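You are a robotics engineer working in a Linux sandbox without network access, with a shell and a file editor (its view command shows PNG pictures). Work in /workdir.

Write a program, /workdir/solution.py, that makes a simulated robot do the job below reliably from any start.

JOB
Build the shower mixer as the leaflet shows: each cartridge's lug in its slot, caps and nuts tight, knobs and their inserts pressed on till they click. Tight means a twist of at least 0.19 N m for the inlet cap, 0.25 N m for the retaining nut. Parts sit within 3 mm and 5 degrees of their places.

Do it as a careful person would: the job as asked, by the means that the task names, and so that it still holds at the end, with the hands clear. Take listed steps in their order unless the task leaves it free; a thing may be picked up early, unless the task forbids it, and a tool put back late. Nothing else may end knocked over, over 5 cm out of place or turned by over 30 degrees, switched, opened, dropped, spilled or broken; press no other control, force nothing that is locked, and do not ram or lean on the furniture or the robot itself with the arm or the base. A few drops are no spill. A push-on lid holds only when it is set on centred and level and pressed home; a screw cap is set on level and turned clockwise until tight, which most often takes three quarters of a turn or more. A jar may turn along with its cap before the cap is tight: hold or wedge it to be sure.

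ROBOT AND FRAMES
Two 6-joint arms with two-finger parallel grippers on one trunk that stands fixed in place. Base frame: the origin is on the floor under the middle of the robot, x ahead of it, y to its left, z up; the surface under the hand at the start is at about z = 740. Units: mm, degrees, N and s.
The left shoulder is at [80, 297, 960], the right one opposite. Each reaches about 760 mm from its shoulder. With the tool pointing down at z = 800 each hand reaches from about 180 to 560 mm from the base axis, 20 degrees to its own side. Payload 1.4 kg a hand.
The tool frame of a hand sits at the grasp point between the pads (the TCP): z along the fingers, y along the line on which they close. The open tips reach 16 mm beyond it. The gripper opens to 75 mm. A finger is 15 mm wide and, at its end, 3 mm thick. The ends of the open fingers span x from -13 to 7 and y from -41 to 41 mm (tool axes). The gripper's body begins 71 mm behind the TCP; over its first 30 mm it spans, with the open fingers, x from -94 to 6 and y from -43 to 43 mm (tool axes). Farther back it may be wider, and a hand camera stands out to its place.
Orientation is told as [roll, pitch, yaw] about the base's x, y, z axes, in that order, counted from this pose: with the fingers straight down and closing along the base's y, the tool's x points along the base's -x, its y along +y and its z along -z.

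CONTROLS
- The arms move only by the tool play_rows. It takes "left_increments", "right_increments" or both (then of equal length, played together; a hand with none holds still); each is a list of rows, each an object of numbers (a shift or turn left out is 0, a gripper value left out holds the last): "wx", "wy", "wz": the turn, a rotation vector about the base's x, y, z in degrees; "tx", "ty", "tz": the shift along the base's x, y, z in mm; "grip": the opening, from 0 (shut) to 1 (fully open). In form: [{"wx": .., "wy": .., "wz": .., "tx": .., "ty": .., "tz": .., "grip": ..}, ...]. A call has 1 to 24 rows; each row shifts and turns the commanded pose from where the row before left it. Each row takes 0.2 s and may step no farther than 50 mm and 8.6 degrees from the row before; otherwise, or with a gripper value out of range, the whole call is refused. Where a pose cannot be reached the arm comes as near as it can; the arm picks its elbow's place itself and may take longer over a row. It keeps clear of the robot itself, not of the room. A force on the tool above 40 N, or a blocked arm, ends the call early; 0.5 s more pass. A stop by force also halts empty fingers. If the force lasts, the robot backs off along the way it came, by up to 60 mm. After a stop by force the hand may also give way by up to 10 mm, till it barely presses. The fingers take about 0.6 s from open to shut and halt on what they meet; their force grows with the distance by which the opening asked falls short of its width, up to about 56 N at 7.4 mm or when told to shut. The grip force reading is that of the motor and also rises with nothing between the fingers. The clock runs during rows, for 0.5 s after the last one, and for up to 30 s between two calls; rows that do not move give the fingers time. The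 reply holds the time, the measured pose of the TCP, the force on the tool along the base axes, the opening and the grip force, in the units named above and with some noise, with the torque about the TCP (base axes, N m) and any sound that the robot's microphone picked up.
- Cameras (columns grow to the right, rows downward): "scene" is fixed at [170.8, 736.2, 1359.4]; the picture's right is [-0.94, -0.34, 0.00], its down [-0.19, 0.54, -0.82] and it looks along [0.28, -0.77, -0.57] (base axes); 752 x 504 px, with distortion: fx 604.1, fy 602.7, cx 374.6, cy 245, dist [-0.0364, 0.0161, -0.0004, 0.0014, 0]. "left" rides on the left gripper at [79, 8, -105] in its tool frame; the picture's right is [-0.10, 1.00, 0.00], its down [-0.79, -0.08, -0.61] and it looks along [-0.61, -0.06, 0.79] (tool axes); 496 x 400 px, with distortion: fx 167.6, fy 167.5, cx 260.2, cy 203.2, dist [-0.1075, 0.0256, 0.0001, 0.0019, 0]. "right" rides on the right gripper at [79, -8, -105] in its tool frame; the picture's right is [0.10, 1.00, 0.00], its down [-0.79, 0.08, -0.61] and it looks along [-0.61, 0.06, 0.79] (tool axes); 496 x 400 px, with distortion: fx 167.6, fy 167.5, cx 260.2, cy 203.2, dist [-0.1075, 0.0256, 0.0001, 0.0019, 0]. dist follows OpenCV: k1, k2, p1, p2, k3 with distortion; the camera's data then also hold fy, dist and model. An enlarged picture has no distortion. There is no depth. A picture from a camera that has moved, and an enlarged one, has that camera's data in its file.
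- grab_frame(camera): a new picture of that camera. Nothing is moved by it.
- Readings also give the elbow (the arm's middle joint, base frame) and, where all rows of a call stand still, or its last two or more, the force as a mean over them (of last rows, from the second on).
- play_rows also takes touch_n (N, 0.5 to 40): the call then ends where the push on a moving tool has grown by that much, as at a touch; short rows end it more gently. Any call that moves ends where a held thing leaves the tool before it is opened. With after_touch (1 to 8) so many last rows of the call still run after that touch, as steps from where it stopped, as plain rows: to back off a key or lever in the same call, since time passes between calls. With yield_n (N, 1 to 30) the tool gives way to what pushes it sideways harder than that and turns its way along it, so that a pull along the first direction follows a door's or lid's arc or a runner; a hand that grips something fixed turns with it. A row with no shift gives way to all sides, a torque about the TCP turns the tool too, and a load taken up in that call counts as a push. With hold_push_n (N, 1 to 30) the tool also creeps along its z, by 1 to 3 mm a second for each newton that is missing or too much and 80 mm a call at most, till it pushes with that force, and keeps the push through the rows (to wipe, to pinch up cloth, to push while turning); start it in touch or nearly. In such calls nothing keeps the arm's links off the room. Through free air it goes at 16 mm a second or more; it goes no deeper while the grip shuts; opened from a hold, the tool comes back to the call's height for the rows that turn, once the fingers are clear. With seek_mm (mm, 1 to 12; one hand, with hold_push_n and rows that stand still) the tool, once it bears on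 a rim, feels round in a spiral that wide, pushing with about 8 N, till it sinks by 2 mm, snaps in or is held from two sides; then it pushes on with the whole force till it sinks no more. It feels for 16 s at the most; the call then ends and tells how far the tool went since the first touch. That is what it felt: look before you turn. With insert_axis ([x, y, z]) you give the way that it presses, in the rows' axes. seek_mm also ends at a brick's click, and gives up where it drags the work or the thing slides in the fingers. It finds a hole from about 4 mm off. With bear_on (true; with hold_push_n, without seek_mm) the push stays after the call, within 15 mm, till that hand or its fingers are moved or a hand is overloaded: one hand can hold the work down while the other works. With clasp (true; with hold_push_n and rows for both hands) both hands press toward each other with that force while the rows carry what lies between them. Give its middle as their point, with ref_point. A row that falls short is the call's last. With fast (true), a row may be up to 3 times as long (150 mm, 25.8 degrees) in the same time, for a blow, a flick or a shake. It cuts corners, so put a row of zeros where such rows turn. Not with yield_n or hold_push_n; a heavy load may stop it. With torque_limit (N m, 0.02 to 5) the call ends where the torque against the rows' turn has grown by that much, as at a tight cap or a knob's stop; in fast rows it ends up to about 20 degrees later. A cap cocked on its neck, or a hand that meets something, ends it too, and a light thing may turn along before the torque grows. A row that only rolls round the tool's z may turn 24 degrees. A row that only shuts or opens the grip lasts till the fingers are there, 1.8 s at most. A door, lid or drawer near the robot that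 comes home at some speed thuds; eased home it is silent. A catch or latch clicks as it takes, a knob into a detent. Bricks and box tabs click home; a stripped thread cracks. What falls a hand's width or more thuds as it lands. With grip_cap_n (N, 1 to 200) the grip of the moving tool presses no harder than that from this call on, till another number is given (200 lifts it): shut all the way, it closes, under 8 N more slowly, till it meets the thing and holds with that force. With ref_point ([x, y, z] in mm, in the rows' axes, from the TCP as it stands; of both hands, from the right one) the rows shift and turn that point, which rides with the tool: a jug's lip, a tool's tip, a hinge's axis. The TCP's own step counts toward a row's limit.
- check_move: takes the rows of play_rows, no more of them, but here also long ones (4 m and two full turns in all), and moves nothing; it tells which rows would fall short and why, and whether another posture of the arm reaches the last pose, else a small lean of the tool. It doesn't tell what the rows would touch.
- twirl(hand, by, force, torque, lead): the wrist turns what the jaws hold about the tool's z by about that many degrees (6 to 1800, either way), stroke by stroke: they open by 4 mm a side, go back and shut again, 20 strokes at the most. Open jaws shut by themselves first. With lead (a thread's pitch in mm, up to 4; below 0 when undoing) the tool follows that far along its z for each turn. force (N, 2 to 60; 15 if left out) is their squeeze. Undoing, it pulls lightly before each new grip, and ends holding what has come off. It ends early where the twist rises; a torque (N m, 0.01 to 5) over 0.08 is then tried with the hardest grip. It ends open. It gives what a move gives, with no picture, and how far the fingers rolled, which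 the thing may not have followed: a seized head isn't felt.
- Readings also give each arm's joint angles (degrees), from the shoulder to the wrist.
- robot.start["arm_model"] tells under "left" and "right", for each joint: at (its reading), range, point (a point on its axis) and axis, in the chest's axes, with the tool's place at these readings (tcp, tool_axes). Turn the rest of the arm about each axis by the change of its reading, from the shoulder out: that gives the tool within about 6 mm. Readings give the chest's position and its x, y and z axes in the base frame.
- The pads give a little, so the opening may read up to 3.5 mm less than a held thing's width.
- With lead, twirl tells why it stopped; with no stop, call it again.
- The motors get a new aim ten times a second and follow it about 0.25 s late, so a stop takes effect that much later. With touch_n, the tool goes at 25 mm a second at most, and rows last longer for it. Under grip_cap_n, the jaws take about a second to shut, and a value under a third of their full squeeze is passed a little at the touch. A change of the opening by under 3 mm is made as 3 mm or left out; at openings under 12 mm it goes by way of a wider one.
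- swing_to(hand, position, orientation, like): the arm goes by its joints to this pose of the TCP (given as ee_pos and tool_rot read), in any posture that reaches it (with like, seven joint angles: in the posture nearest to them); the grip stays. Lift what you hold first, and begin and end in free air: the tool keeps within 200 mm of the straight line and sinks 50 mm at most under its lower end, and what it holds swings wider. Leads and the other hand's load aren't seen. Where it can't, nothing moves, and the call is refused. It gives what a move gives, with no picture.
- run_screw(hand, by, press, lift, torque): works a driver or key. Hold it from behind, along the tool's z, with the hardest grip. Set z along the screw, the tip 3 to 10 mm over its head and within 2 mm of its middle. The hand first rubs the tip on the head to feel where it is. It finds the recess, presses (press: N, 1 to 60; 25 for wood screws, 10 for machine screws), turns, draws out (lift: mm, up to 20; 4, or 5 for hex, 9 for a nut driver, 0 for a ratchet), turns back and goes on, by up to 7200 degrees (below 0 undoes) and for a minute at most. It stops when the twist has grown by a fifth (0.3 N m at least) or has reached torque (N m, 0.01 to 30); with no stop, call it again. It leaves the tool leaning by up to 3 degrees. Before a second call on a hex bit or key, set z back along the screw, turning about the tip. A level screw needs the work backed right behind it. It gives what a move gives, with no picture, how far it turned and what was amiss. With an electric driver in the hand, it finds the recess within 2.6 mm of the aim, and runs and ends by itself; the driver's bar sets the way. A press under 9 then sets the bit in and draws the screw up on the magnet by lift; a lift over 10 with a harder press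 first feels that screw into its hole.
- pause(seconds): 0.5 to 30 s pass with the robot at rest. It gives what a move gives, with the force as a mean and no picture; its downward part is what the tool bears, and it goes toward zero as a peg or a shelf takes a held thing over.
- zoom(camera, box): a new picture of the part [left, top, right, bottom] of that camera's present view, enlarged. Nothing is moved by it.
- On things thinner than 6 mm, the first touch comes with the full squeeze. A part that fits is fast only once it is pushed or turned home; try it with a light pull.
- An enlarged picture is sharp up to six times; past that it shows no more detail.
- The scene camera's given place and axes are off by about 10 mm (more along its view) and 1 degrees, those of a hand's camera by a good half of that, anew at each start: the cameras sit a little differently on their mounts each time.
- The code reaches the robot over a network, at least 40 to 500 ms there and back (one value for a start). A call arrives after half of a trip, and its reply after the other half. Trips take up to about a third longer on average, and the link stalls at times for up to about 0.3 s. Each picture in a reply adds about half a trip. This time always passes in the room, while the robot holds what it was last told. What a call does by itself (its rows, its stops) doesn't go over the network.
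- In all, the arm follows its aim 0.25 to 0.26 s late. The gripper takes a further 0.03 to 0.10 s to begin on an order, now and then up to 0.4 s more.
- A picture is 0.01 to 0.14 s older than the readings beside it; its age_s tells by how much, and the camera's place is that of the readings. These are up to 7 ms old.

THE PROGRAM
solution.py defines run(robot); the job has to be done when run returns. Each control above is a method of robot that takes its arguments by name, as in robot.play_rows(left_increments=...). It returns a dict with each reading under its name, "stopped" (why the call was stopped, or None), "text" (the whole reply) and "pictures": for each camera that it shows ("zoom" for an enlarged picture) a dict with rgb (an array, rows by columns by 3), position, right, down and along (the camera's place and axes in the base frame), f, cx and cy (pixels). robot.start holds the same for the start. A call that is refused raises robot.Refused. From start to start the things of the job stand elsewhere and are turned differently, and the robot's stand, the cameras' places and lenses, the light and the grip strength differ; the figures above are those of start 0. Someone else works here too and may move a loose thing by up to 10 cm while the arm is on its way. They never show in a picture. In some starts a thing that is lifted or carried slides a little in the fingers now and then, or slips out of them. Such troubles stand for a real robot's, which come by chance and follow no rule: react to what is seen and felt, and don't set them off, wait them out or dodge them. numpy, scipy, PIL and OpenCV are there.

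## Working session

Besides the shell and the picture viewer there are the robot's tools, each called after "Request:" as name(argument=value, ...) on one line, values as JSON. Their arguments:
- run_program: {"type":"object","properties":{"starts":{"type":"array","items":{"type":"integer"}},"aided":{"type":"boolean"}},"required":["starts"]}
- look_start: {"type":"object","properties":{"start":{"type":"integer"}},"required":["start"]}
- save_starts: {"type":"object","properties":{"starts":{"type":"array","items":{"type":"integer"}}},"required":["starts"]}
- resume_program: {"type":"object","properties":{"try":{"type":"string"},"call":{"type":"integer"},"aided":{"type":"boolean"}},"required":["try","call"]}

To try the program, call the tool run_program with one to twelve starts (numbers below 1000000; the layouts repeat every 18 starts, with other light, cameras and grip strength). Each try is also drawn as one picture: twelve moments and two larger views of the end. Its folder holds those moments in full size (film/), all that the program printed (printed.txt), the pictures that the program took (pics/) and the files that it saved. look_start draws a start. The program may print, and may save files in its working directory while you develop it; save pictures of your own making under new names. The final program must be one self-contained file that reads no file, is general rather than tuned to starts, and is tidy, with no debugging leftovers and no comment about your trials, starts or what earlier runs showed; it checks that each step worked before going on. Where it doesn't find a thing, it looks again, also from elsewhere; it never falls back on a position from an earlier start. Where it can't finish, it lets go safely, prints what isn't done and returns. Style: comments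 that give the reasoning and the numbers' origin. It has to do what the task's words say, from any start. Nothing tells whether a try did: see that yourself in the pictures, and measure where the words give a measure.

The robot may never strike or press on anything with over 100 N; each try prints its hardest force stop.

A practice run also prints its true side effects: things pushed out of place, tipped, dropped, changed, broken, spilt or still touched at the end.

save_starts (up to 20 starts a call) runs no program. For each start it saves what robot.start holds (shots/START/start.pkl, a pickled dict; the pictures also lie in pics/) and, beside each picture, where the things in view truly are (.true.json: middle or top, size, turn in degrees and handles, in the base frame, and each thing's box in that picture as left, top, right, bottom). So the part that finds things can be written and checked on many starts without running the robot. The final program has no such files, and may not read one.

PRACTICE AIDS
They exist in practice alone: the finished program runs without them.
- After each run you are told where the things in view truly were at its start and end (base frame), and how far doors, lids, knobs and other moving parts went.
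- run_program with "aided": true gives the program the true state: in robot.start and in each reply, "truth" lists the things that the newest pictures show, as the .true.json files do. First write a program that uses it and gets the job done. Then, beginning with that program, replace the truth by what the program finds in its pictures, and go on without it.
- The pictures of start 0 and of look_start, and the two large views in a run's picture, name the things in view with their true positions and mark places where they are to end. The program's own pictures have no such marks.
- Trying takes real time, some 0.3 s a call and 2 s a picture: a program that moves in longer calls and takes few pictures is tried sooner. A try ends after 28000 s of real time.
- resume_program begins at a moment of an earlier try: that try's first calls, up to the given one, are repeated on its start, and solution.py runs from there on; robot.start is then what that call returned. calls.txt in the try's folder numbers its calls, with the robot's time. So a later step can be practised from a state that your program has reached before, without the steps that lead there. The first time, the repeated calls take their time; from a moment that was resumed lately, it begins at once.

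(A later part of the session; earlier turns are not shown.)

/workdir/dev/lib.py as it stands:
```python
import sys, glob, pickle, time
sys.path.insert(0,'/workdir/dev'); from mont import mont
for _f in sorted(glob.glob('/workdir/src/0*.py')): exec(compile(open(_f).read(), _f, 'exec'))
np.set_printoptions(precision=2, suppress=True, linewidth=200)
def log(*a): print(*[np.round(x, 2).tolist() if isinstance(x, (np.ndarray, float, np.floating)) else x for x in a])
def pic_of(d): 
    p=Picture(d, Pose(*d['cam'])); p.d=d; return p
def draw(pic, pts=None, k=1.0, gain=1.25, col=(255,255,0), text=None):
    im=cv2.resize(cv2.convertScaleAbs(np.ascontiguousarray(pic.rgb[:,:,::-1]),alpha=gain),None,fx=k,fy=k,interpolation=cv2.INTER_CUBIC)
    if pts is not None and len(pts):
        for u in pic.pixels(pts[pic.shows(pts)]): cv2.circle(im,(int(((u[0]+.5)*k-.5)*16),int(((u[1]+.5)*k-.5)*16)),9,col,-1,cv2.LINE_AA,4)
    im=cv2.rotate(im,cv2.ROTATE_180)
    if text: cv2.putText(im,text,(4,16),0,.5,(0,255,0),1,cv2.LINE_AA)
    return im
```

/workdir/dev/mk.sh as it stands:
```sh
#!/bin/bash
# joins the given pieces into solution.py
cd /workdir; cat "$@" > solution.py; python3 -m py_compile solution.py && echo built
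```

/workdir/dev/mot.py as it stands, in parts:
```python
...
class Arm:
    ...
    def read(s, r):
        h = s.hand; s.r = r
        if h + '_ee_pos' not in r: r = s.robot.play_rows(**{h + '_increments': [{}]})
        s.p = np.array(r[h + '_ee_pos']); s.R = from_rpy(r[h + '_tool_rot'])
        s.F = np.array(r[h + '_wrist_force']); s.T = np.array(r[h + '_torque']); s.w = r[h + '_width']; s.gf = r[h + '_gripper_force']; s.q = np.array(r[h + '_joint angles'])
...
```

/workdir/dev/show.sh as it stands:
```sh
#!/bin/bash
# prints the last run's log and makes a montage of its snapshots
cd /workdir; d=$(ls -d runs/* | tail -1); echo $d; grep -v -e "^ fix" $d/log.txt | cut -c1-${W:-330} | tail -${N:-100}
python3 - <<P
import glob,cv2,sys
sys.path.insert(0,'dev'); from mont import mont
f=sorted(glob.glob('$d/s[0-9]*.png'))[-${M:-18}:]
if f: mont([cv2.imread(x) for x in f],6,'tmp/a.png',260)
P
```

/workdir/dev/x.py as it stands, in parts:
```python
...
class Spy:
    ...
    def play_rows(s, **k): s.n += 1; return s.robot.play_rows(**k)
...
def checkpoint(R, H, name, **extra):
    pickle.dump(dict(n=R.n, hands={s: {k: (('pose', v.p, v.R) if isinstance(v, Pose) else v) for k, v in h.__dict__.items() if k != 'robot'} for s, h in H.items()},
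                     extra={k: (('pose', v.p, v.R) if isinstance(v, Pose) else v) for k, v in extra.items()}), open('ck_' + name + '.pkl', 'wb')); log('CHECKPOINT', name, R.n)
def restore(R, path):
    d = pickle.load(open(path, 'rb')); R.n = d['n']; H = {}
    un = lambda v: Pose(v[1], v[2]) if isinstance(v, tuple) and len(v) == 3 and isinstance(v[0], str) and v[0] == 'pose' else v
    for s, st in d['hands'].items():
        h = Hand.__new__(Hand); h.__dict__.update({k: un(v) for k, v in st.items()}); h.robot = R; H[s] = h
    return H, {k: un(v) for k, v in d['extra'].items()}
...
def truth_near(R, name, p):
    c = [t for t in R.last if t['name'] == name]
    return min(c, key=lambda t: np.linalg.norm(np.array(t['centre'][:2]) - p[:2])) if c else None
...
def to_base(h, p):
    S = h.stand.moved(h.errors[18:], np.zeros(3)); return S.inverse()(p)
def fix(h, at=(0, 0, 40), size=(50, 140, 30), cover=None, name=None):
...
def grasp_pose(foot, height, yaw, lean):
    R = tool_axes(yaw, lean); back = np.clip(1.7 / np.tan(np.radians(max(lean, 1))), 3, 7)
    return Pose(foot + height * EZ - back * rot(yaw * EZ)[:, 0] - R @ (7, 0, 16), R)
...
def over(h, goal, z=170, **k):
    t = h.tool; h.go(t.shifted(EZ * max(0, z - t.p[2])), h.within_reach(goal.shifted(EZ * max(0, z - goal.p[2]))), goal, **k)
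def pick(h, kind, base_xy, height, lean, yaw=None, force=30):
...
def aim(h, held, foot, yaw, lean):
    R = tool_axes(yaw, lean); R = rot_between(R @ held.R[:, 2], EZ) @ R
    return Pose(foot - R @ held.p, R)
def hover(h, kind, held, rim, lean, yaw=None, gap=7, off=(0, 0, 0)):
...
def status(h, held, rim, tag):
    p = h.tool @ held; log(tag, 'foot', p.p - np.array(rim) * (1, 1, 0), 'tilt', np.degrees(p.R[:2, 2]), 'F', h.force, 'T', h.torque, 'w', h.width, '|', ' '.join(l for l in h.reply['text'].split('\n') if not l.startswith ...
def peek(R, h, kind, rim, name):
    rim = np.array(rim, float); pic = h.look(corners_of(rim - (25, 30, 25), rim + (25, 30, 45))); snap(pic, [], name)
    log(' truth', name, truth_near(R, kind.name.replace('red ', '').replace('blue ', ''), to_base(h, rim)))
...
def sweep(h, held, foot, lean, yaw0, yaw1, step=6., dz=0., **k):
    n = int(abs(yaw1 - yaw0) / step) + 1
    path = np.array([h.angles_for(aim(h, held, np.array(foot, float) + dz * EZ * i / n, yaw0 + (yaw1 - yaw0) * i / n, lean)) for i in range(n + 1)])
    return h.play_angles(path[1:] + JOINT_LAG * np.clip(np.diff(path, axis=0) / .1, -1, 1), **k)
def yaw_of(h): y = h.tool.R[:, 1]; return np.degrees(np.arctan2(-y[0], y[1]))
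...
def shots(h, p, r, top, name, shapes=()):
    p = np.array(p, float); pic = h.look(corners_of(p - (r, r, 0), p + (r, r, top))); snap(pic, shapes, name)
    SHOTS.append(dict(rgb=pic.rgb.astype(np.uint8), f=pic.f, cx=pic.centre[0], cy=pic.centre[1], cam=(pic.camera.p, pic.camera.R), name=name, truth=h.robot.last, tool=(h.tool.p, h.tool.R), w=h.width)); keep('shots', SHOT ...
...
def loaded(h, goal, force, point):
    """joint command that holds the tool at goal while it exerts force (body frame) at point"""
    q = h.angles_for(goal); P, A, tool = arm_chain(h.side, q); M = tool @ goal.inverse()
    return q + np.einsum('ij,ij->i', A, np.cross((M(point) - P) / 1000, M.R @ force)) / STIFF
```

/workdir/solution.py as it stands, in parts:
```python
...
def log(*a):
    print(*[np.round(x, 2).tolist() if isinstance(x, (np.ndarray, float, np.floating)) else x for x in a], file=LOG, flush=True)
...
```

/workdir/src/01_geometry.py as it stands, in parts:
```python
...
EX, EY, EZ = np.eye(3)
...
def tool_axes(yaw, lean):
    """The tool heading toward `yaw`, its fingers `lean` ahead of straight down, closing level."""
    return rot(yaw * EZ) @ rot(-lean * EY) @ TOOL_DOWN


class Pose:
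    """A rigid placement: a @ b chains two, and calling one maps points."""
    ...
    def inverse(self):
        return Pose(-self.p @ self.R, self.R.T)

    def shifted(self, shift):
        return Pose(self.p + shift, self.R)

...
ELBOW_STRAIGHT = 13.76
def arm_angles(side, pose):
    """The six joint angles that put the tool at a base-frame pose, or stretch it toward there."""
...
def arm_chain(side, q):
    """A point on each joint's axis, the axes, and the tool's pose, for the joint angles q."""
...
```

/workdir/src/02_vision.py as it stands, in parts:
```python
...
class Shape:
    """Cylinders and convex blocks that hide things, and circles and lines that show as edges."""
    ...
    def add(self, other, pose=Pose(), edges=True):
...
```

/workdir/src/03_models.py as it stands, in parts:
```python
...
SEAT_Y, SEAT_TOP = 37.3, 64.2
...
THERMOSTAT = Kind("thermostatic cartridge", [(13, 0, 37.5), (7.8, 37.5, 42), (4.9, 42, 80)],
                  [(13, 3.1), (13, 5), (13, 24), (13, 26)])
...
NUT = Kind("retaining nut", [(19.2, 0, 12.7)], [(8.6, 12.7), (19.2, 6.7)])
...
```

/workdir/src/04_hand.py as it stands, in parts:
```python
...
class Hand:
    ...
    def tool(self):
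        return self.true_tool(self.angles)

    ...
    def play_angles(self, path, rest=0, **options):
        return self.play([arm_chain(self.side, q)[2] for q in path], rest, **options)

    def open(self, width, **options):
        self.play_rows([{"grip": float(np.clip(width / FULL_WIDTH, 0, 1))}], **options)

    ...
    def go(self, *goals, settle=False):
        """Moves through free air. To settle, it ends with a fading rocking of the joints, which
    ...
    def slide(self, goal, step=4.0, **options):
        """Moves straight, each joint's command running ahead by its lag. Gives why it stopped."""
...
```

```bash
cd /workdir
cat >> dev/x.py <<'E'
def lean_on(h, goal, f, point, n=4, rest=2, **k):
    q = loaded(h, goal, -f * EZ, point); q1 = arm_angles(h.side, h.command)
    return h.play_angles([q1 + (q - q1) * i / n for i in range(1, n + 1)], rest=rest, **k)
E
cat > dev/m6.py <<'E'
def run(robot):
    R = Spy(robot); H, X = restore(R, '/workdir/runs/023_start0/ck_carthover.pkl'); h = H['left']; rim = np.array((0, SEAT_Y, SEAT_TOP)); K = THERMOSTAT; held = X['held']
    at = lambda z, yaw=-10: aim(h, held, rim * (1, 1, 0) + z * EZ, yaw, 30)
    h.slide(at(SEAT_TOP - 7), step=2); status(h, held, rim, 'slid')
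    for f in (3, 6, 9, 12):
        z = (h.tool @ held).p[2]
        if z < 50: break
        lean_on(h, at(z), f, rim); status(h, held, rim, 'f %d' % f)
    z = (h.tool @ held).p[2]; lean_on(h, at(z), 0, rim); status(h, held, rim, 'unload'); peek(R, h, K, rim, 'in')
    sweep(h, held, rim * (1, 1, 0) + z * EZ, 30, -10, -57, 4., rest=1); status(h, held, rim, 'turned'); peek(R, h, K, rim, 'turned')
    for f in (6, 9, 12, 12, 12, 15, 15, 18, 20):
        z = (h.tool @ held).p[2]; lean_on(h, at(z, -57), f, rim); status(h, held, rim, 'f %d' % f)
    peek(R, h, K, rim, 'down')
    for k in range(2): z = (h.tool @ held).p[2]; lean_on(h, at(z, -57), 0, rim); status(h, held, rim, 'unload')
    h.open(40); h.slide(h.tool.shifted(45 * EZ), step=8); h.open(75); over(h, grasp_pose(rim, 60, 0, 30)); fix(h); shots(h, rim - 15 * EZ, 22, 60, 'seated'); log(truth_near(R, K.name, to_base(h, rim)))
    checkpoint(R, H, 'cartdone')
    K = NUT; held = pick(h, K, (566, 241), 5, 30, force=200)
    over(h, aim(h, held, rim * (1, 1, 0) + 135 * EZ, 25, 30), z=200); fix(h, cover=Shape().add(K.shape, h.tool @ held).add(THERMOSTAT.shape, Pose(rim * (1, 1, 0) + 26.7 * EZ)), name='nut over')
    checkpoint(R, H, 'nutover', held=held)
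E
dev/mk.sh src/0[1-5]*.py dev/dbg.py dev/x.py dev/m6.py
```

```text
built
```

Request:
resume_program(try="023_start0", call=210, aided=true)

```text
start 0: the program ran to its end; ended at 393 s after 41 calls; force stops 0; side effects: shower nut0 is still touched; picture: runs/026_start0/film.png
truly, at the start (base frame, mm): check valve middle [393.0, 251.0, 748.0], turned -77.0 degrees; inlet filter middle [314.0, 142.0, 747.0], turned 10.0 degrees; check valve middle [501.0, -183.0, 748.0], turned 107.0 degrees; inlet filter middle [382.0, -52.0, 747.0], turned -11.0 degrees; thermostatic cartridge middle [360.0, 203.0, 780.0], turned -5.0 degrees; trim sleeve middle [585.0, 321.0, 761.0], turned -146.0 degrees; diverter cartridge middle [639.0, 24.0, 774.0], turned 0.0 degrees; trim sleeve middle [640.0, -227.0, 761.0], turned -32.0 degrees; temperature stop ring middle [632.0, 219.0, 745.0], turned 90.0 degrees; face plate middle [450.0, 52.0, 744.0], turned 90.0 degrees; inlet cap middle [353.0, -111.0, 750.0], turned -145.0 degrees; inlet cap middle [370.0, -6.0, 750.0], turned -165.0 degrees; retaining nut middle [566.0, 241.0, 746.0], turned -91.0 degrees; temperature knob middle [469.0, 274.0, 756.0], turned 125.0 degrees; knob insert middle [370.0, 306.0, 748.0], turned 172.0 degrees; retaining nut middle [344.0, -197.0, 746.0], turned 71.0 degrees
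truly, at the end (base frame, mm): check valve middle [501.0, -183.0, 748.0], turned 107.0 degrees; inlet filter middle [382.0, -52.0, 747.0], turned -11.0 degrees; thermostatic cartridge middle [569.0, 78.0, 816.0], turned -92.0 degrees; trim sleeve middle [585.0, 321.0, 761.0], turned -146.0 degrees; diverter cartridge middle [639.0, 24.0, 774.0], turned 0.0 degrees; trim sleeve middle [640.0, -227.0, 761.0], turned -32.0 degrees; temperature stop ring middle [632.0, 219.0, 745.0], turned 90.0 degrees; face plate middle [450.0, 52.0, 744.0], turned 90.0 degrees; inlet cap middle [353.0, -111.0, 750.0], turned -145.0 degrees; inlet cap middle [570.0, 134.0, 799.0], turned -82.0 degrees; retaining nut middle [571.0, 76.0, 885.0], turned -57.0 degrees; temperature knob middle [469.0, 274.0, 756.0], turned 125.0 degrees; knob insert middle [370.0, 306.0, 748.0], turned 172.0 degrees; retaining nut middle [344.0, -197.0, 746.0], turned 71.0 degrees; flow knob middle [420.0, -181.0, 753.0], turned 42.0 degrees; knob insert middle [582.0, -137.0, 748.0], turned 130.0 degrees
```

```bash
cd /workdir; dev/show.sh
```

```text
runs/026_start0
slid foot [-0.2, 0.21, 61.09] tilt [0.22, -0.02] F [0.2, 0.3, 3.5] T [0.02, 0.12, -0.01] w 9.1 | 
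f 3 foot [-0.99, 0.22, 60.72] tilt [0.24, 0.06] F [-0.5, 0.1, 1.9] T [0.02, 0.01, -0.01] w 9.1 | 
f 6 foot [-1.9, 0.06, 59.74] tilt [0.33, 0.04] F [-1.0, -0.3, 3.3] T [0.02, -0.05, 0.01] w 9.1 | 
f 9 foot [-1.99, -0.15, 58.58] tilt [0.26, 0.14] F [1.8, 0.0, 7.3] T [-0.02, -0.02, 0.05] w 9.1 | 
f 12 foot [-2.78, -0.09, 57.1] tilt [0.34, 0.03] F [0.5, -0.5, 10.0] T [0.0, -0.05, 0.01] w 9.1 | 
unload foot [-0.48, 0.36, 61.6] tilt [-0.16, 0.12] F [0.2, -0.9, 0.9] T [0.02, 0.05, -0.01] w 9.1 | 
 truth in {'name': 'thermostatic cartridge', 'centre': [568.0, 76.0, 840.0], 'size': [26.0, 29.0, 80.0], 'yaw': -45.0, 'tilt': 0, 'foot_top_z': [800.0, 880.0]}
turned foot [0.33, 0.87, 58.47] tilt [0.32, 0.47] F [-3.3, 0.4, -1.7] T [0.04, -0.03, 0.01] w 9.1 | 
 truth turned {'name': 'thermostatic cartridge', 'centre': [569.0, 77.0, 837.0], 'size': [26.0, 29.0, 80.0], 'yaw': -91.0, 'tilt': 1, 'foot_top_z': [796.0, 877.0]}
f 6 foot [-1.48, 1.81, 53.2] tilt [0.78, 0.05] F [-0.7, 0.0, 0.6] T [-0.05, -0.06, 0.0] w 9.1 | 
f 9 foot [-1.46, 1.13, 51.79] tilt [0.84, -0.03] F [0.3, -0.7, 6.3] T [-0.04, -0.05, 0.03] w 9.1 | 
f 12 foot [-1.83, 2.07, 50.19] tilt [0.91, 0.01] F [1.3, 0.0, 9.1] T [-0.04, -0.03, 0.0] w 9.1 | 
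f 12 foot [-1.63, 2.42, 48.78] tilt [0.84, -0.03] F [1.5, 0.2, 9.8] T [-0.05, -0.02, 0.0] w 9.1 | 
f 12 foot [-1.63, 2.43, 47.57] tilt [0.84, -0.03] F [1.4, -0.9, 9.6] T [0.0, -0.02, -0.02] w 9.1 | 
f 15 foot [-3.85, 2.22, 43.6] tilt [1.26, -0.24] F [0.8, 0.5, 10.8] T [-0.05, -0.03, 0.01] w 9.1 | 
f 15 foot [-3.18, 2.56, 43.38] tilt [1.14, -0.2] F [-0.5, -0.2, 13.1] T [-0.06, -0.01, 0.01] w 9.1 | 
f 18 foot [-3.86, 2.68, 37.44] tilt [1.15, -0.21] F [1.1, -0.4, 13.4] T [-0.05, -0.03, -0.03] w 9.1 | 
f 20 foot [-4.34, 2.47, 30.58] tilt [1.22, -0.16] F [1.6, -0.8, 15.7] T [-0.06, -0.04, 0.0] w 9.1 | 
 truth down {'name': 'thermostatic cartridge', 'centre': [569.0, 78.0, 816.0], 'size': [26.0, 29.0, 80.0], 'yaw': -92.0, 'tilt': 1, 'foot_top_z': [775.0, 856.0]}
unload foot [-1.17, -0.67, 37.21] tilt [0.52, 0.35] F [-3.6, 0.3, -0.9] T [0.0, -0.02, -0.03] w 9.1 | 
unload foot [-1.08, 0.31, 38.13] tilt [0.52, 0.35] F [-1.1, 0.9, -3.5] T [0.02, -0.04, -0.02] w 9.1 | 
{'name': 'thermostatic cartridge', 'centre': [569.0, 78.0, 816.0], 'size': [26.0, 29.0, 80.0], 'yaw': -92.0, 'tilt': 1, 'foot_top_z': [775.0, 856.0]}
CHECKPOINT cartdone 237
 see retaining nut 0.74 [-5.16, 1.03, 1.14, 0.11, -0.15, -0.0] [-4.51, 206.43, 0.03]
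 see retaining nut 0.69 [-0.46, -1.02, 0.37, 0.29, -0.2, -0.05] [-5.38, 205.19, 0.01]
 down [1.08, 0.04, 2.98, -0.07, -0.38, 0.1]
 shut 37.4 55.4
 in hand 0.66 [0.38, -0.05, 0.72, -0.36, -0.01, 0.21] 37.4
CHECKPOINT nutover 251
```

View /workdir/tmp/a.png

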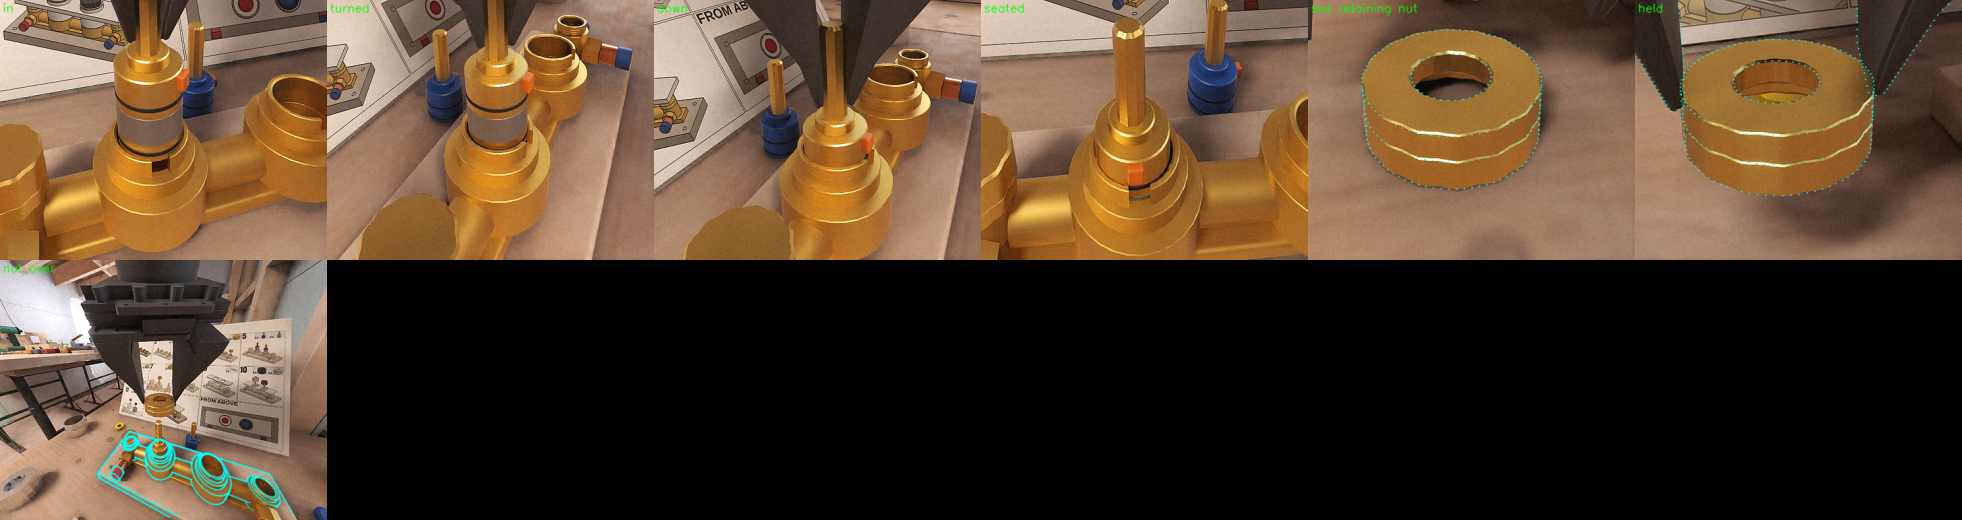

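```bash
cd /workdir; cat > tmp/k2.py <<'E'
exec(open('dev/lib.py').read())
import json
st=pickle.load(open('shots/0/start.pkl','rb'))
print(st['arm_model']['left']['range'])
for s in range(18):
    T={}
    for f in glob.glob(f'shots/{s}/pics/*.true.json'):
        d=json.load(open(f)); 
        for t in (d if isinstance(d,list) else d.get('things',d)): T[(t['name'],tuple(t['centre']))]=t
    L=[]
    for (n,c),t in T.items():
        dl,dr=np.hypot(c[0]-60,c[1]-300),np.hypot(c[0]-60,c[1]+300)
        if min(dl,dr)>575: L.append('%s(%d,%d)%d/%d'%(n.split()[-1][:5],c[0],c[1],dl,dr))
    print(s,len(T),*L)
D=pickle.load(open('runs/025_start0/stiff.pkl','rb'))
for a,b in ((0,5),(18,23)):
    q0,q1=D[a][3],D[b][3]; P,A,tool=arm_chain('left',q0); tau=np.einsum('ij,ij->i',A,np.cross((tool((7,0,16))-P)/1000,-20*EZ))
    print(q1-q0,tau,(q1-q0)/tau)
E
python3 tmp/k2.py
```

```text
[[-148.0, 173.0], [-88.0, 118.0], [0.0, 0.0], [2.0, 175.0], [-88.0, 88.0], [2.0, 178.0], [-118.0, 118.0]]
0 16 cartr(639,24)641/663 sleev(640,-227)783/584 ring(632,219)577/772
1 16 valve(587,-49)632/583
2 16 cartr(637,-74)687/619 cap(637,87)615/694
3 16 valve(632,13)639/652 cartr(677,-209)799/623
4 16 cartr(640,27)641/665 sleev(635,284)575/819
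5 16 sleev(687,232)630/822 cap(643,-52)681/633 cap(638,-122)715/604 nut(612,100)587/681
6 16
7 16 nut(661,276)601/832
8 16 cartr(585,14)597/611
9 16 cartr(592,-52)637/586
10 16 valve(603,71)589/657
11 16
12 16 cartr(670,-420)943/621 ring(701,124)664/768
13 16 knob(701,313)641/886 nut(637,-2)651/649
14 16 ring(658,214)604/788
15 16
16 16 cartr(584,3)602/605
17 16 cartr(598,-46)639/594 nut(642,251)584/801
[-0.05  0.35  0.17 -0.33  0.02  0.15] [ 0.    6.21  3.62  0.24  0.14 -0.04] [ -inf  0.06  0.05 -1.36  0.11 -4.17]
[-0.23  0.91  0.2   0.39  0.06  0.06] [ 0.   10.39  6.72  2.01  0.05 -0.02] [ -inf  0.09  0.03  0.19  1.23 -2.36]/workdir/tmp/k2.py:18: RuntimeWarning: divide by zero encountered in divide
  print(q1-q0,tau,(q1-q0)/tau)
```

```bash
cd /workdir; cat > tmp/k3.py <<'E'
exec(open('dev/lib.py').read())
for z in (4,10,25,50):
  for lean in (30,35,40,45,48,52,56):
    R=tool_axes(0,lean); out=[]
    for bend in (25,18,10,3):
        best=0
        for r in range(500,760):
            p=np.array([60+r,300,740+z])-R@(7,0,16); q=arm_angles('left',Pose(p,R))
            if q[2]>ELBOW_STRAIGHT+bend: best=r; qq=q
        out.append(best)
    cam=R@(np.array([79,0,-105])-(7,0,16))
    print(z,lean,out,'cam',cam[[0,2]].round()+(0,z),qq.round())
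E
python3 tmp/k3.py; ls runs/026_start0/film | head -20
```

```text
4 30 [608, 614, 618, 620] cam [-123.   73.] [ 0. 84. 19. 47.  0.  0.]
4 35 [629, 635, 640, 641] cam [-128.   62.] [ 0. 84. 21. 40.  0.  0.]
4 40 [650, 656, 661, 662] cam [-133.   50.] [ 0. 85. 21. 34.  0.  0.]
4 45 [670, 676, 680, 682] cam [-136.   39.] [ 0. 87. 19. 29.  0.  0.]
4 48 [681, 687, 691, 693] cam [-138.   31.] [ 0. 88. 20. 24.  0.  0.]
4 52 [695, 701, 705, 707] cam [-140.   22.] [ 0. 89. 19. 19.  0.  0.]
4 56 [708, 714, 718, 720] cam [-141.   12.] [ 0. 91. 18. 15.  0.  0.]
10 30 [607, 613, 618, 619] cam [-123.   79.] [ 0. 82. 21. 47.  0.  0.]
10 35 [629, 635, 639, 641] cam [-128.   68.] [ 0. 84. 20. 41.  0.  0.]
10 40 [650, 656, 660, 662] cam [-133.   56.] [ 0. 85. 20. 35.  0.  0.]
10 45 [670, 676, 680, 682] cam [-136.   45.] [ 0. 87. 19. 29.  0.  0.]
10 48 [681, 687, 691, 693] cam [-138.   37.] [ 0. 87. 20. 25.  0.  0.]
10 52 [695, 701, 705, 707] cam [-140.   28.] [ 0. 88. 20. 20.  0.  0.]
10 56 [708, 714, 718, 720] cam [-141.   18.] [ 0. 90. 20. 14.  0.  0.]
25 30 [606, 612, 616, 618] cam [-123.   94.] [ 0. 81. 20. 49.  0.  0.]
25 35 [628, 634, 638, 640] cam [-128.   83.] [ 0. 82. 20. 43.  0.  0.]
25 40 [649, 655, 660, 661] cam [-133.   71.] [ 0. 83. 21. 36.  0.  0.]
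25 45 [669, 675, 680, 681] cam [-136.   60.] [ 0. 84. 21. 30.  0.  0.]
25 48 [681, 687, 691, 693] cam [-138.   52.] [ 0. 86. 19. 27.  0.  0.]
25 52 [695, 701, 705, 707] cam [-140.   43.] [ 0. 86. 21. 21.  0.  0.]
25 56 [708, 714, 719, 721] cam [-141.   33.] [ 0. 89. 17. 17.  0.  0.]
50 30 [603, 609, 613, 615] cam [-123.  119.] [ 0. 79. 19. 52.  0.  0.]
50 35 [625, 631, 636, 637] cam [-128.  108.] [ 0. 79. 21. 45.  0.  0.]
50 40 [647, 653, 657, 659] cam [-133.   96.] [ 0. 80. 20. 40.  0.  0.]
50 45 [668, 674, 678, 680] cam [-136.   85.] [ 0. 82. 19. 34.  0.  0.]
50 48 [680, 685, 690, 692] cam [-138.   77.] [ 0. 84. 18. 31.  0.  0.]
50 52 [694, 700, 705, 707] cam [-140.   68.] [ 0. 85. 17. 26.  0.  0.]
50 56 [708, 714, 719, 720] cam [-141.   58.] [ 0. 85. 21. 18.  0.  0.]
00_299s.png
01_316s.png
02_316s.png
03_333s.png
04_333s.png
05_351s.png
06_351s.png
07_370s.png
08_370s.png
09_393s.png
10_393s.png
11_393s.png
```

View /workdir/runs/026_start0/film.png

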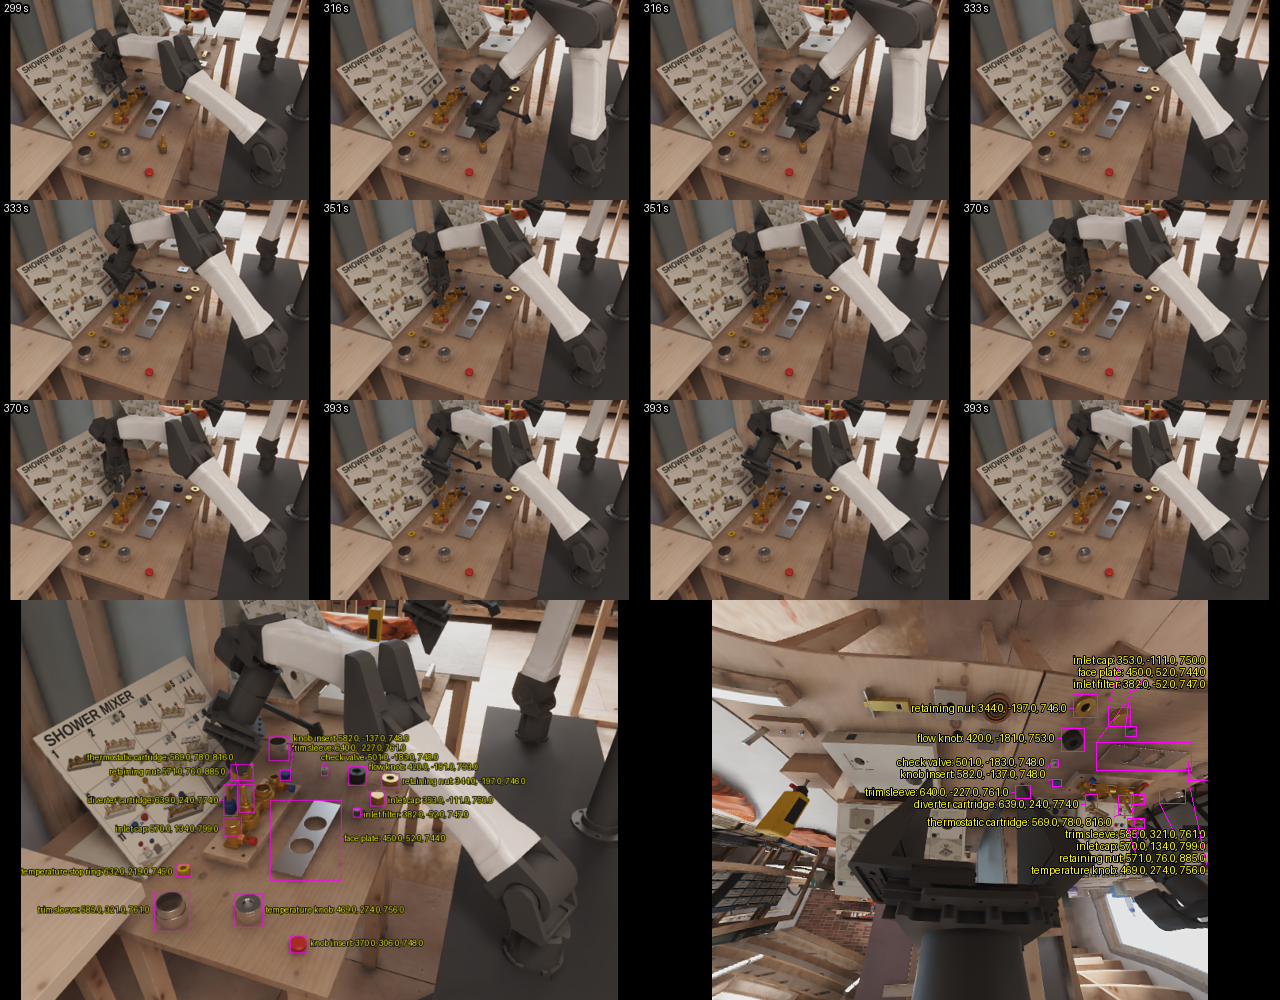

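```bash
cd /workdir; cat >> dev/x.py <<'E'
def press(R, h, K, held, rim, yaw, lean, forces, dz=0):
    for f in forces:
        z = (h.tool @ held).p[2]; lean_on(h, aim(h, held, rim * (1, 1, 0) + (z - (dz if f else 0)) * EZ, yaw, lean), f, rim); status(h, held, rim, 'f %d' % f)
def thread(R, h, K, rim, z, grip, limit, width, pitch=1.6, y0=25, y1=-65, strokes=16):
    held = grasp_pose(np.zeros(3), grip, 0, 30).inverse(); total = 0
    for stroke in range(strokes):
        foot = rim * (1, 1, 0) + (z - pitch * total / 360) * EZ
        a = yaw_of(h); stop = sweep(h, held, foot - EZ, 30, a, y1, 4., rest=2, torque_limit=limit)
        total += a - yaw_of(h); status(h, held, rim, 'turn %.0f' % total); peek(R, h, K, rim, 'turned')
        if stop: break
        h.open(width); sweep(h, held, foot, 30, y1, y0, 7.5); h.play_rows([{'grip': 0.}], grip_cap_n=200)
    return held, foot
E
cat > dev/m9.py <<'E'
def run(robot):
    R = Spy(robot); H, X = restore(R, '/workdir/runs/026_start0/ck_cartdone.pkl'); h = H['left']; rim = np.array((0, SEAT_Y, SEAT_TOP)); K = THERMOSTAT
    h.open(35); g = grasp_pose(rim * (1, 1, 0) + 36 * EZ, 50, -15, 30); held = g.inverse() @ Pose(rim * (1, 1, 0) + 36 * EZ)
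    h.go(g.shifted(10 * EZ), settle=True); h.slide(g); h.play_rows([{'grip': 0.}], grip_cap_n=200)
    press(R, h, K, held, rim, -15, 30, (15, 20, 25, 25), 5); peek(R, h, K, rim, 'down'); press(R, h, K, held, rim, -15, 30, (0, 0))
    h.open(40); h.slide(h.tool.shifted(45 * EZ), step=8); h.open(75); over(h, grasp_pose(rim, 60, 0, 30)); fix(h); shots(h, rim - 15 * EZ, 22, 60, 'seated'); log(truth_near(R, K.name, to_base(h, rim)))
    K = NUT; held = pick(h, K, (566, 241), 5, 30, force=200)
    at = hover(h, K, held, rim + 43 * EZ, 30, yaw=25, gap=8)
    h.slide(at(74), step=4); status(h, held, rim, 'low'); fix(h, rim - (10, 15, 10), (25, 50, 25), Shape().add(K.shape, h.tool @ held), 'low')
    h.slide(at(SEAT_TOP - 10), step=2); status(h, held, rim, 'slid'); peek(R, h, K, rim, 'slid')
    checkpoint(R, H, 'nuton', held=held)
    z = (h.tool @ held).p[2]
    held, foot = thread(R, h, K, rim, z, 5, .3, 55)
    checkpoint(R, H, 'nutstop', held=held)
    for lim in (.3, .45, .6):
        a = yaw_of(h); sweep(h, held, foot - EZ, 30, a, a - 15, 1., rest=2, torque_limit=lim); status(h, held, rim, 'more %.1f' % (a - yaw_of(h))); peek(R, h, K, rim, 'more')
    h.open(60); h.slide(h.tool.shifted(60 * EZ), step=8); checkpoint(R, H, 'nutdone')
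E
dev/mk.sh src/0[1-5]*.py dev/dbg.py dev/x.py dev/m9.py
```

```text
built
```

Request:
resume_program(try="026_start0", call=237, aided=true)

```text
start 0: the program ran to its end; ended at 589 s after 117 calls; force stops 0; side effects: none; picture: runs/027_start0/film.png
truly, at the start (base frame, mm): check valve middle [393.0, 251.0, 748.0], turned -77.0 degrees; inlet filter middle [314.0, 142.0, 747.0], turned 10.0 degrees; check valve middle [501.0, -183.0, 748.0], turned 107.0 degrees; inlet filter middle [382.0, -52.0, 747.0], turned -11.0 degrees; thermostatic cartridge middle [360.0, 203.0, 780.0], turned -5.0 degrees; trim sleeve middle [585.0, 321.0, 761.0], turned -146.0 degrees; diverter cartridge middle [639.0, 24.0, 774.0], turned 0.0 degrees; trim sleeve middle [640.0, -227.0, 761.0], turned -32.0 degrees; temperature stop ring middle [632.0, 219.0, 745.0], turned 90.0 degrees; face plate middle [450.0, 52.0, 744.0], turned 90.0 degrees; inlet cap middle [353.0, -111.0, 750.0], turned -145.0 degrees; inlet cap middle [370.0, -6.0, 750.0], turned -165.0 degrees; retaining nut middle [566.0, 241.0, 746.0], turned -91.0 degrees; temperature knob middle [469.0, 274.0, 756.0], turned 125.0 degrees; knob insert middle [370.0, 306.0, 748.0], turned 172.0 degrees; retaining nut middle [344.0, -197.0, 746.0], turned 71.0 degrees
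truly, at the end (base frame, mm): check valve middle [501.0, -183.0, 748.0], turned 107.0 degrees; inlet filter middle [382.0, -52.0, 747.0], turned -11.0 degrees; thermostatic cartridge middle [568.0, 77.0, 806.0], turned -92.0 degrees; trim sleeve middle [585.0, 321.0, 761.0], turned -146.0 degrees; diverter cartridge middle [639.0, 24.0, 774.0], turned 0.0 degrees; trim sleeve middle [640.0, -227.0, 761.0], turned -32.0 degrees; temperature stop ring middle [632.0, 219.0, 745.0], turned 90.0 degrees; face plate middle [450.0, 52.0, 744.0], turned 90.0 degrees; inlet cap middle [353.0, -111.0, 750.0], turned -145.0 degrees; inlet cap middle [570.0, 134.0, 799.0], turned -82.0 degrees; retaining nut middle [570.0, 77.0, 804.0], turned -61.0 degrees; temperature knob middle [469.0, 274.0, 756.0], turned 125.0 degrees; knob insert middle [370.0, 306.0, 748.0], turned 172.0 degrees; retaining nut middle [344.0, -197.0, 746.0], turned 71.0 degrees; flow knob middle [420.0, -181.0, 753.0], turned 42.0 degrees; knob insert middle [582.0, -137.0, 748.0], turned 130.0 degrees
```

```bash
cd /workdir; dev/show.sh | sed -e "s/'name': '[a-z ]*', //; s/'size': [^]]*], //"
```

```text
runs/027_start0
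f 15 foot [-0.68, 0.35, 34.55] tilt [0.03, -0.15] F [-0.6, 1.2, 12.9] T [0.0, -0.03, 0.05] w 9.1 | 
f 20 foot [3.42, 0.33, 30.01] tilt [-0.94, 0.03] F [-2.7, 1.3, 4.6] T [0.02, -0.06, -0.01] w 9.1 | stops so far: 1 stopped in row 6 (left hand): the arm was blocked; the commanded pose is now the measured one
f 25 foot [2.51, -0.62, 29.41] tilt [-0.84, -0.0] F [-1.9, 0.1, 4.2] T [0.05, -0.07, 0.06] w 9.1 | stops so far: 2 stopped in row 6 (left hand): the arm was blocked; the commanded pose is now the measured one
f 25 foot [2.4, -0.54, 28.94] tilt [-0.39, -0.21] F [-1.8, 0.0, 5.1] T [0.05, 0.0, 0.09] w 9.1 | stops so far: 3 stopped in row 6 (left hand): the arm was blocked; the commanded pose is now the measured one
 truth down {'centre': [569.0, 77.0, 806.0], 'yaw': -92.0, 'tilt': 1, 'foot_top_z': [766.0, 846.0]}
f 0 foot [2.77, -0.14, 29.34] tilt [-0.37, -0.13] F [-2.5, 0.7, 3.5] T [-0.02, -0.09, 0.03] w 9.1 | stops so far: 3
f 0 foot [2.77, -0.14, 29.44] tilt [-0.37, -0.13] F [-1.9, 0.6, 2.5] T [0.02, -0.05, 0.02] w 9.1 | stops so far: 3
{'centre': [569.0, 77.0, 806.0], 'yaw': -92.0, 'tilt': 1, 'foot_top_z': [766.0, 846.0]}
 see retaining nut 0.74 [-5.76, 0.25, 0.68, 0.23, -0.23, -0.01] [-5.07, 205.39, 0.02]
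 see retaining nut 0.7 [-0.29, 0.15, 0.36, 0.28, -0.14, -0.01] [-5.67, 205.1, 0.01]
 down [-3.03, 0.34, -3.14, 0.13, 0.58, -0.09]
 shut 37.8 56.0
 in hand 0.67 [-1.17, 0.01, 0.21, -0.17, -0.38, 0.1] 37.8
 hover [-6.26, 0.42, 0.62]
 hover [-3.23, -0.37, 3.58]
 hover [-1.44, 0.75, 4.0]
low foot [-2.53, 0.51, 69.19] tilt [0.57, -0.31] F [1.1, -0.6, -1.0] T [-0.01, 0.04, 0.0] w 37.8 | stops so far: 3
slid foot [-1.14, -0.53, 61.74] tilt [0.13, -0.05] F [-1.1, -0.7, 7.0] T [-0.01, 0.03, 0.05] w 37.1 | stops so far: 3
 truth slid {'centre': [570.0, 77.0, 808.0], 'yaw': -60.0, 'tilt': 0, 'foot_top_z': [802.0, 815.0]}
CHECKPOINT nuton 278
turn 90 foot [-3.05, 7.74, 58.82] tilt [0.88, -1.87] F [-4.9, 2.2, -0.6] T [0.16, -0.42, 0.03] w 37.1 | stops so far: 3
 truth turned {'centre': [570.0, 77.0, 808.0], 'yaw': -151.0, 'tilt': 0, 'foot_top_z': [801.0, 814.0]}
turn 180 foot [0.8, 0.15, 63.82] tilt [-0.13, -0.55] F [-3.6, 0.3, -0.2] T [0.14, -0.46, 0.03] w 36.8 | stops so far: 3
 truth turned {'centre': [570.0, 77.0, 807.0], 'yaw': 118.0, 'tilt': 0, 'foot_top_z': [801.0, 814.0]}
turn 271 foot [0.13, 1.22, 62.85] tilt [0.02, -0.92] F [-4.1, 1.6, 0.5] T [0.18, -0.49, 0.01] w 36.8 | stops so far: 3
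 truth turned {'centre': [570.0, 77.0, 807.0], 'yaw': 27.0, 'tilt': 0, 'foot_top_z': [800.0, 814.0]}
turn 361 foot [0.24, 1.14, 62.31] tilt [-0.12, -0.55] F [-3.3, 0.7, 1.1] T [0.19, -0.2, -0.04] w 36.8 | stops so far: 3
 truth turned {'centre': [570.0, 77.0, 807.0], 'yaw': -64.0, 'tilt': 0, 'foot_top_z': [800.0, 813.0]}
turn 452 foot [-0.04, 1.47, 62.65] tilt [0.06, -0.81] F [-4.5, 1.4, -0.5] T [0.28, -0.51, 0.06] w 36.8 | stops so far: 3
 truth turned {'centre': [570.0, 77.0, 806.0], 'yaw': -155.0, 'tilt': 0, 'foot_top_z': [800.0, 813.0]}
turn 542 foot [0.03, 1.36, 62.91] tilt [-0.14, -0.58] F [-3.2, 1.1, 1.5] T [0.19, -0.16, 0.01] w 36.4 | stops so far: 3
 truth turned {'centre': [570.0, 77.0, 806.0], 'yaw': 115.0, 'tilt': 0, 'foot_top_z': [799.0, 812.0]}
turn 632 foot [-0.04, 1.91, 61.39] tilt [-0.18, -0.48] F [-2.4, 1.6, 0.0] T [0.19, -0.12, 0.07] w 36.8 | stops so far: 3
 truth turned {'centre': [570.0, 77.0, 806.0], 'yaw': 25.0, 'tilt': 0, 'foot_top_z': [799.0, 812.0]}
turn 721 foot [-0.26, 1.84, 60.77] tilt [-0.26, -0.53] F [-3.1, 0.6, -0.1] T [0.18, -0.11, 0.04] w 36.8 | stops so far: 3
 truth turned {'centre': [570.0, 77.0, 805.0], 'yaw': -65.0, 'tilt': 0, 'foot_top_z': [799.0, 812.0]}
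turn 812 foot [-1.12, 2.68, 60.63] tilt [-0.09, -0.65] F [-3.4, 1.7, 0.3] T [0.15, -0.17, -0.01] w 36.8 | stops so far: 3
 truth turned {'centre': [570.0, 77.0, 805.0], 'yaw': -155.0, 'tilt': 0, 'foot_top_z': [798.0, 811.0]}
turn 901 foot [-0.25, 1.49, 60.06] tilt [-0.16, -0.38] F [-2.1, 0.9, 0.6] T [0.13, 0.04, 0.07] w 36.8 | stops so far: 3
 truth turned {'centre': [570.0, 77.0, 804.0], 'yaw': 116.0, 'tilt': 0, 'foot_top_z': [798.0, 811.0]}
turn 991 foot [-1.17, 3.5, 59.01] tilt [-0.03, -0.87] F [-4.9, 0.7, 0.7] T [0.15, -0.36, 0.02] w 36.8 | stops so far: 3
 truth turned {'centre': [570.0, 77.0, 804.0], 'yaw': 26.0, 'tilt': 0, 'foot_top_z': [798.0, 811.0]}
turn 1074 foot [-0.78, 2.44, 59.98] tilt [0.07, -0.75] F [1.5, -1.2, 2.5] T [0.04, 0.1, -0.22] w 36.8 | stops so far: 3 stopped in row 22 (left hand): the torque grew by the amount asked; the commanded pose is now the measured one
 truth turned {'centre': [570.0, 77.0, 804.0], 'yaw': -57.0, 'tilt': 0, 'foot_top_z': [797.0, 810.0]}
CHECKPOINT nutstop 346
more 0.3 foot [-0.78, 2.85, 59.8] tilt [0.2, -0.79] F [0.4, 0.5, 1.8] T [0.0, -0.04, -0.02] w 36.8 | stops so far: 3 stopped in row 4 (left hand): the torque grew by the amount asked; the commanded pose is now the measured one
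 truth more {'centre': [570.0, 77.0, 804.0], 'yaw': -58.0, 'tilt': 0, 'foot_top_z': [797.0, 810.0]}
more 0.8 foot [-0.9, 2.76, 59.73] tilt [0.26, -0.85] F [1.2, -0.3, 1.9] T [-0.02, 0.08, 0.02] w 36.8 | stops so far: 3 stopped in row 4 (left hand): the torque grew by the amount asked; the commanded pose is now the measured one
 truth more {'centre': [570.0, 77.0, 804.0], 'yaw': -58.0, 'tilt': 0, 'foot_top_z': [797.0, 810.0]}
more 3.5 foot [-0.73, 2.84, 59.54] tilt [0.68, -0.8] F [0.5, 0.4, 1.5] T [0.0, -0.1, 0.01] w 36.8 | stops so far: 3 stopped in row 8 (left hand): the torque grew by the amount asked; the commanded pose is now the measured one
 truth more {'centre': [570.0, 77.0, 804.0], 'yaw': -61.0, 'tilt': 0, 'foot_top_z': [797.0, 810.0]}
CHECKPOINT nutdone 354
```

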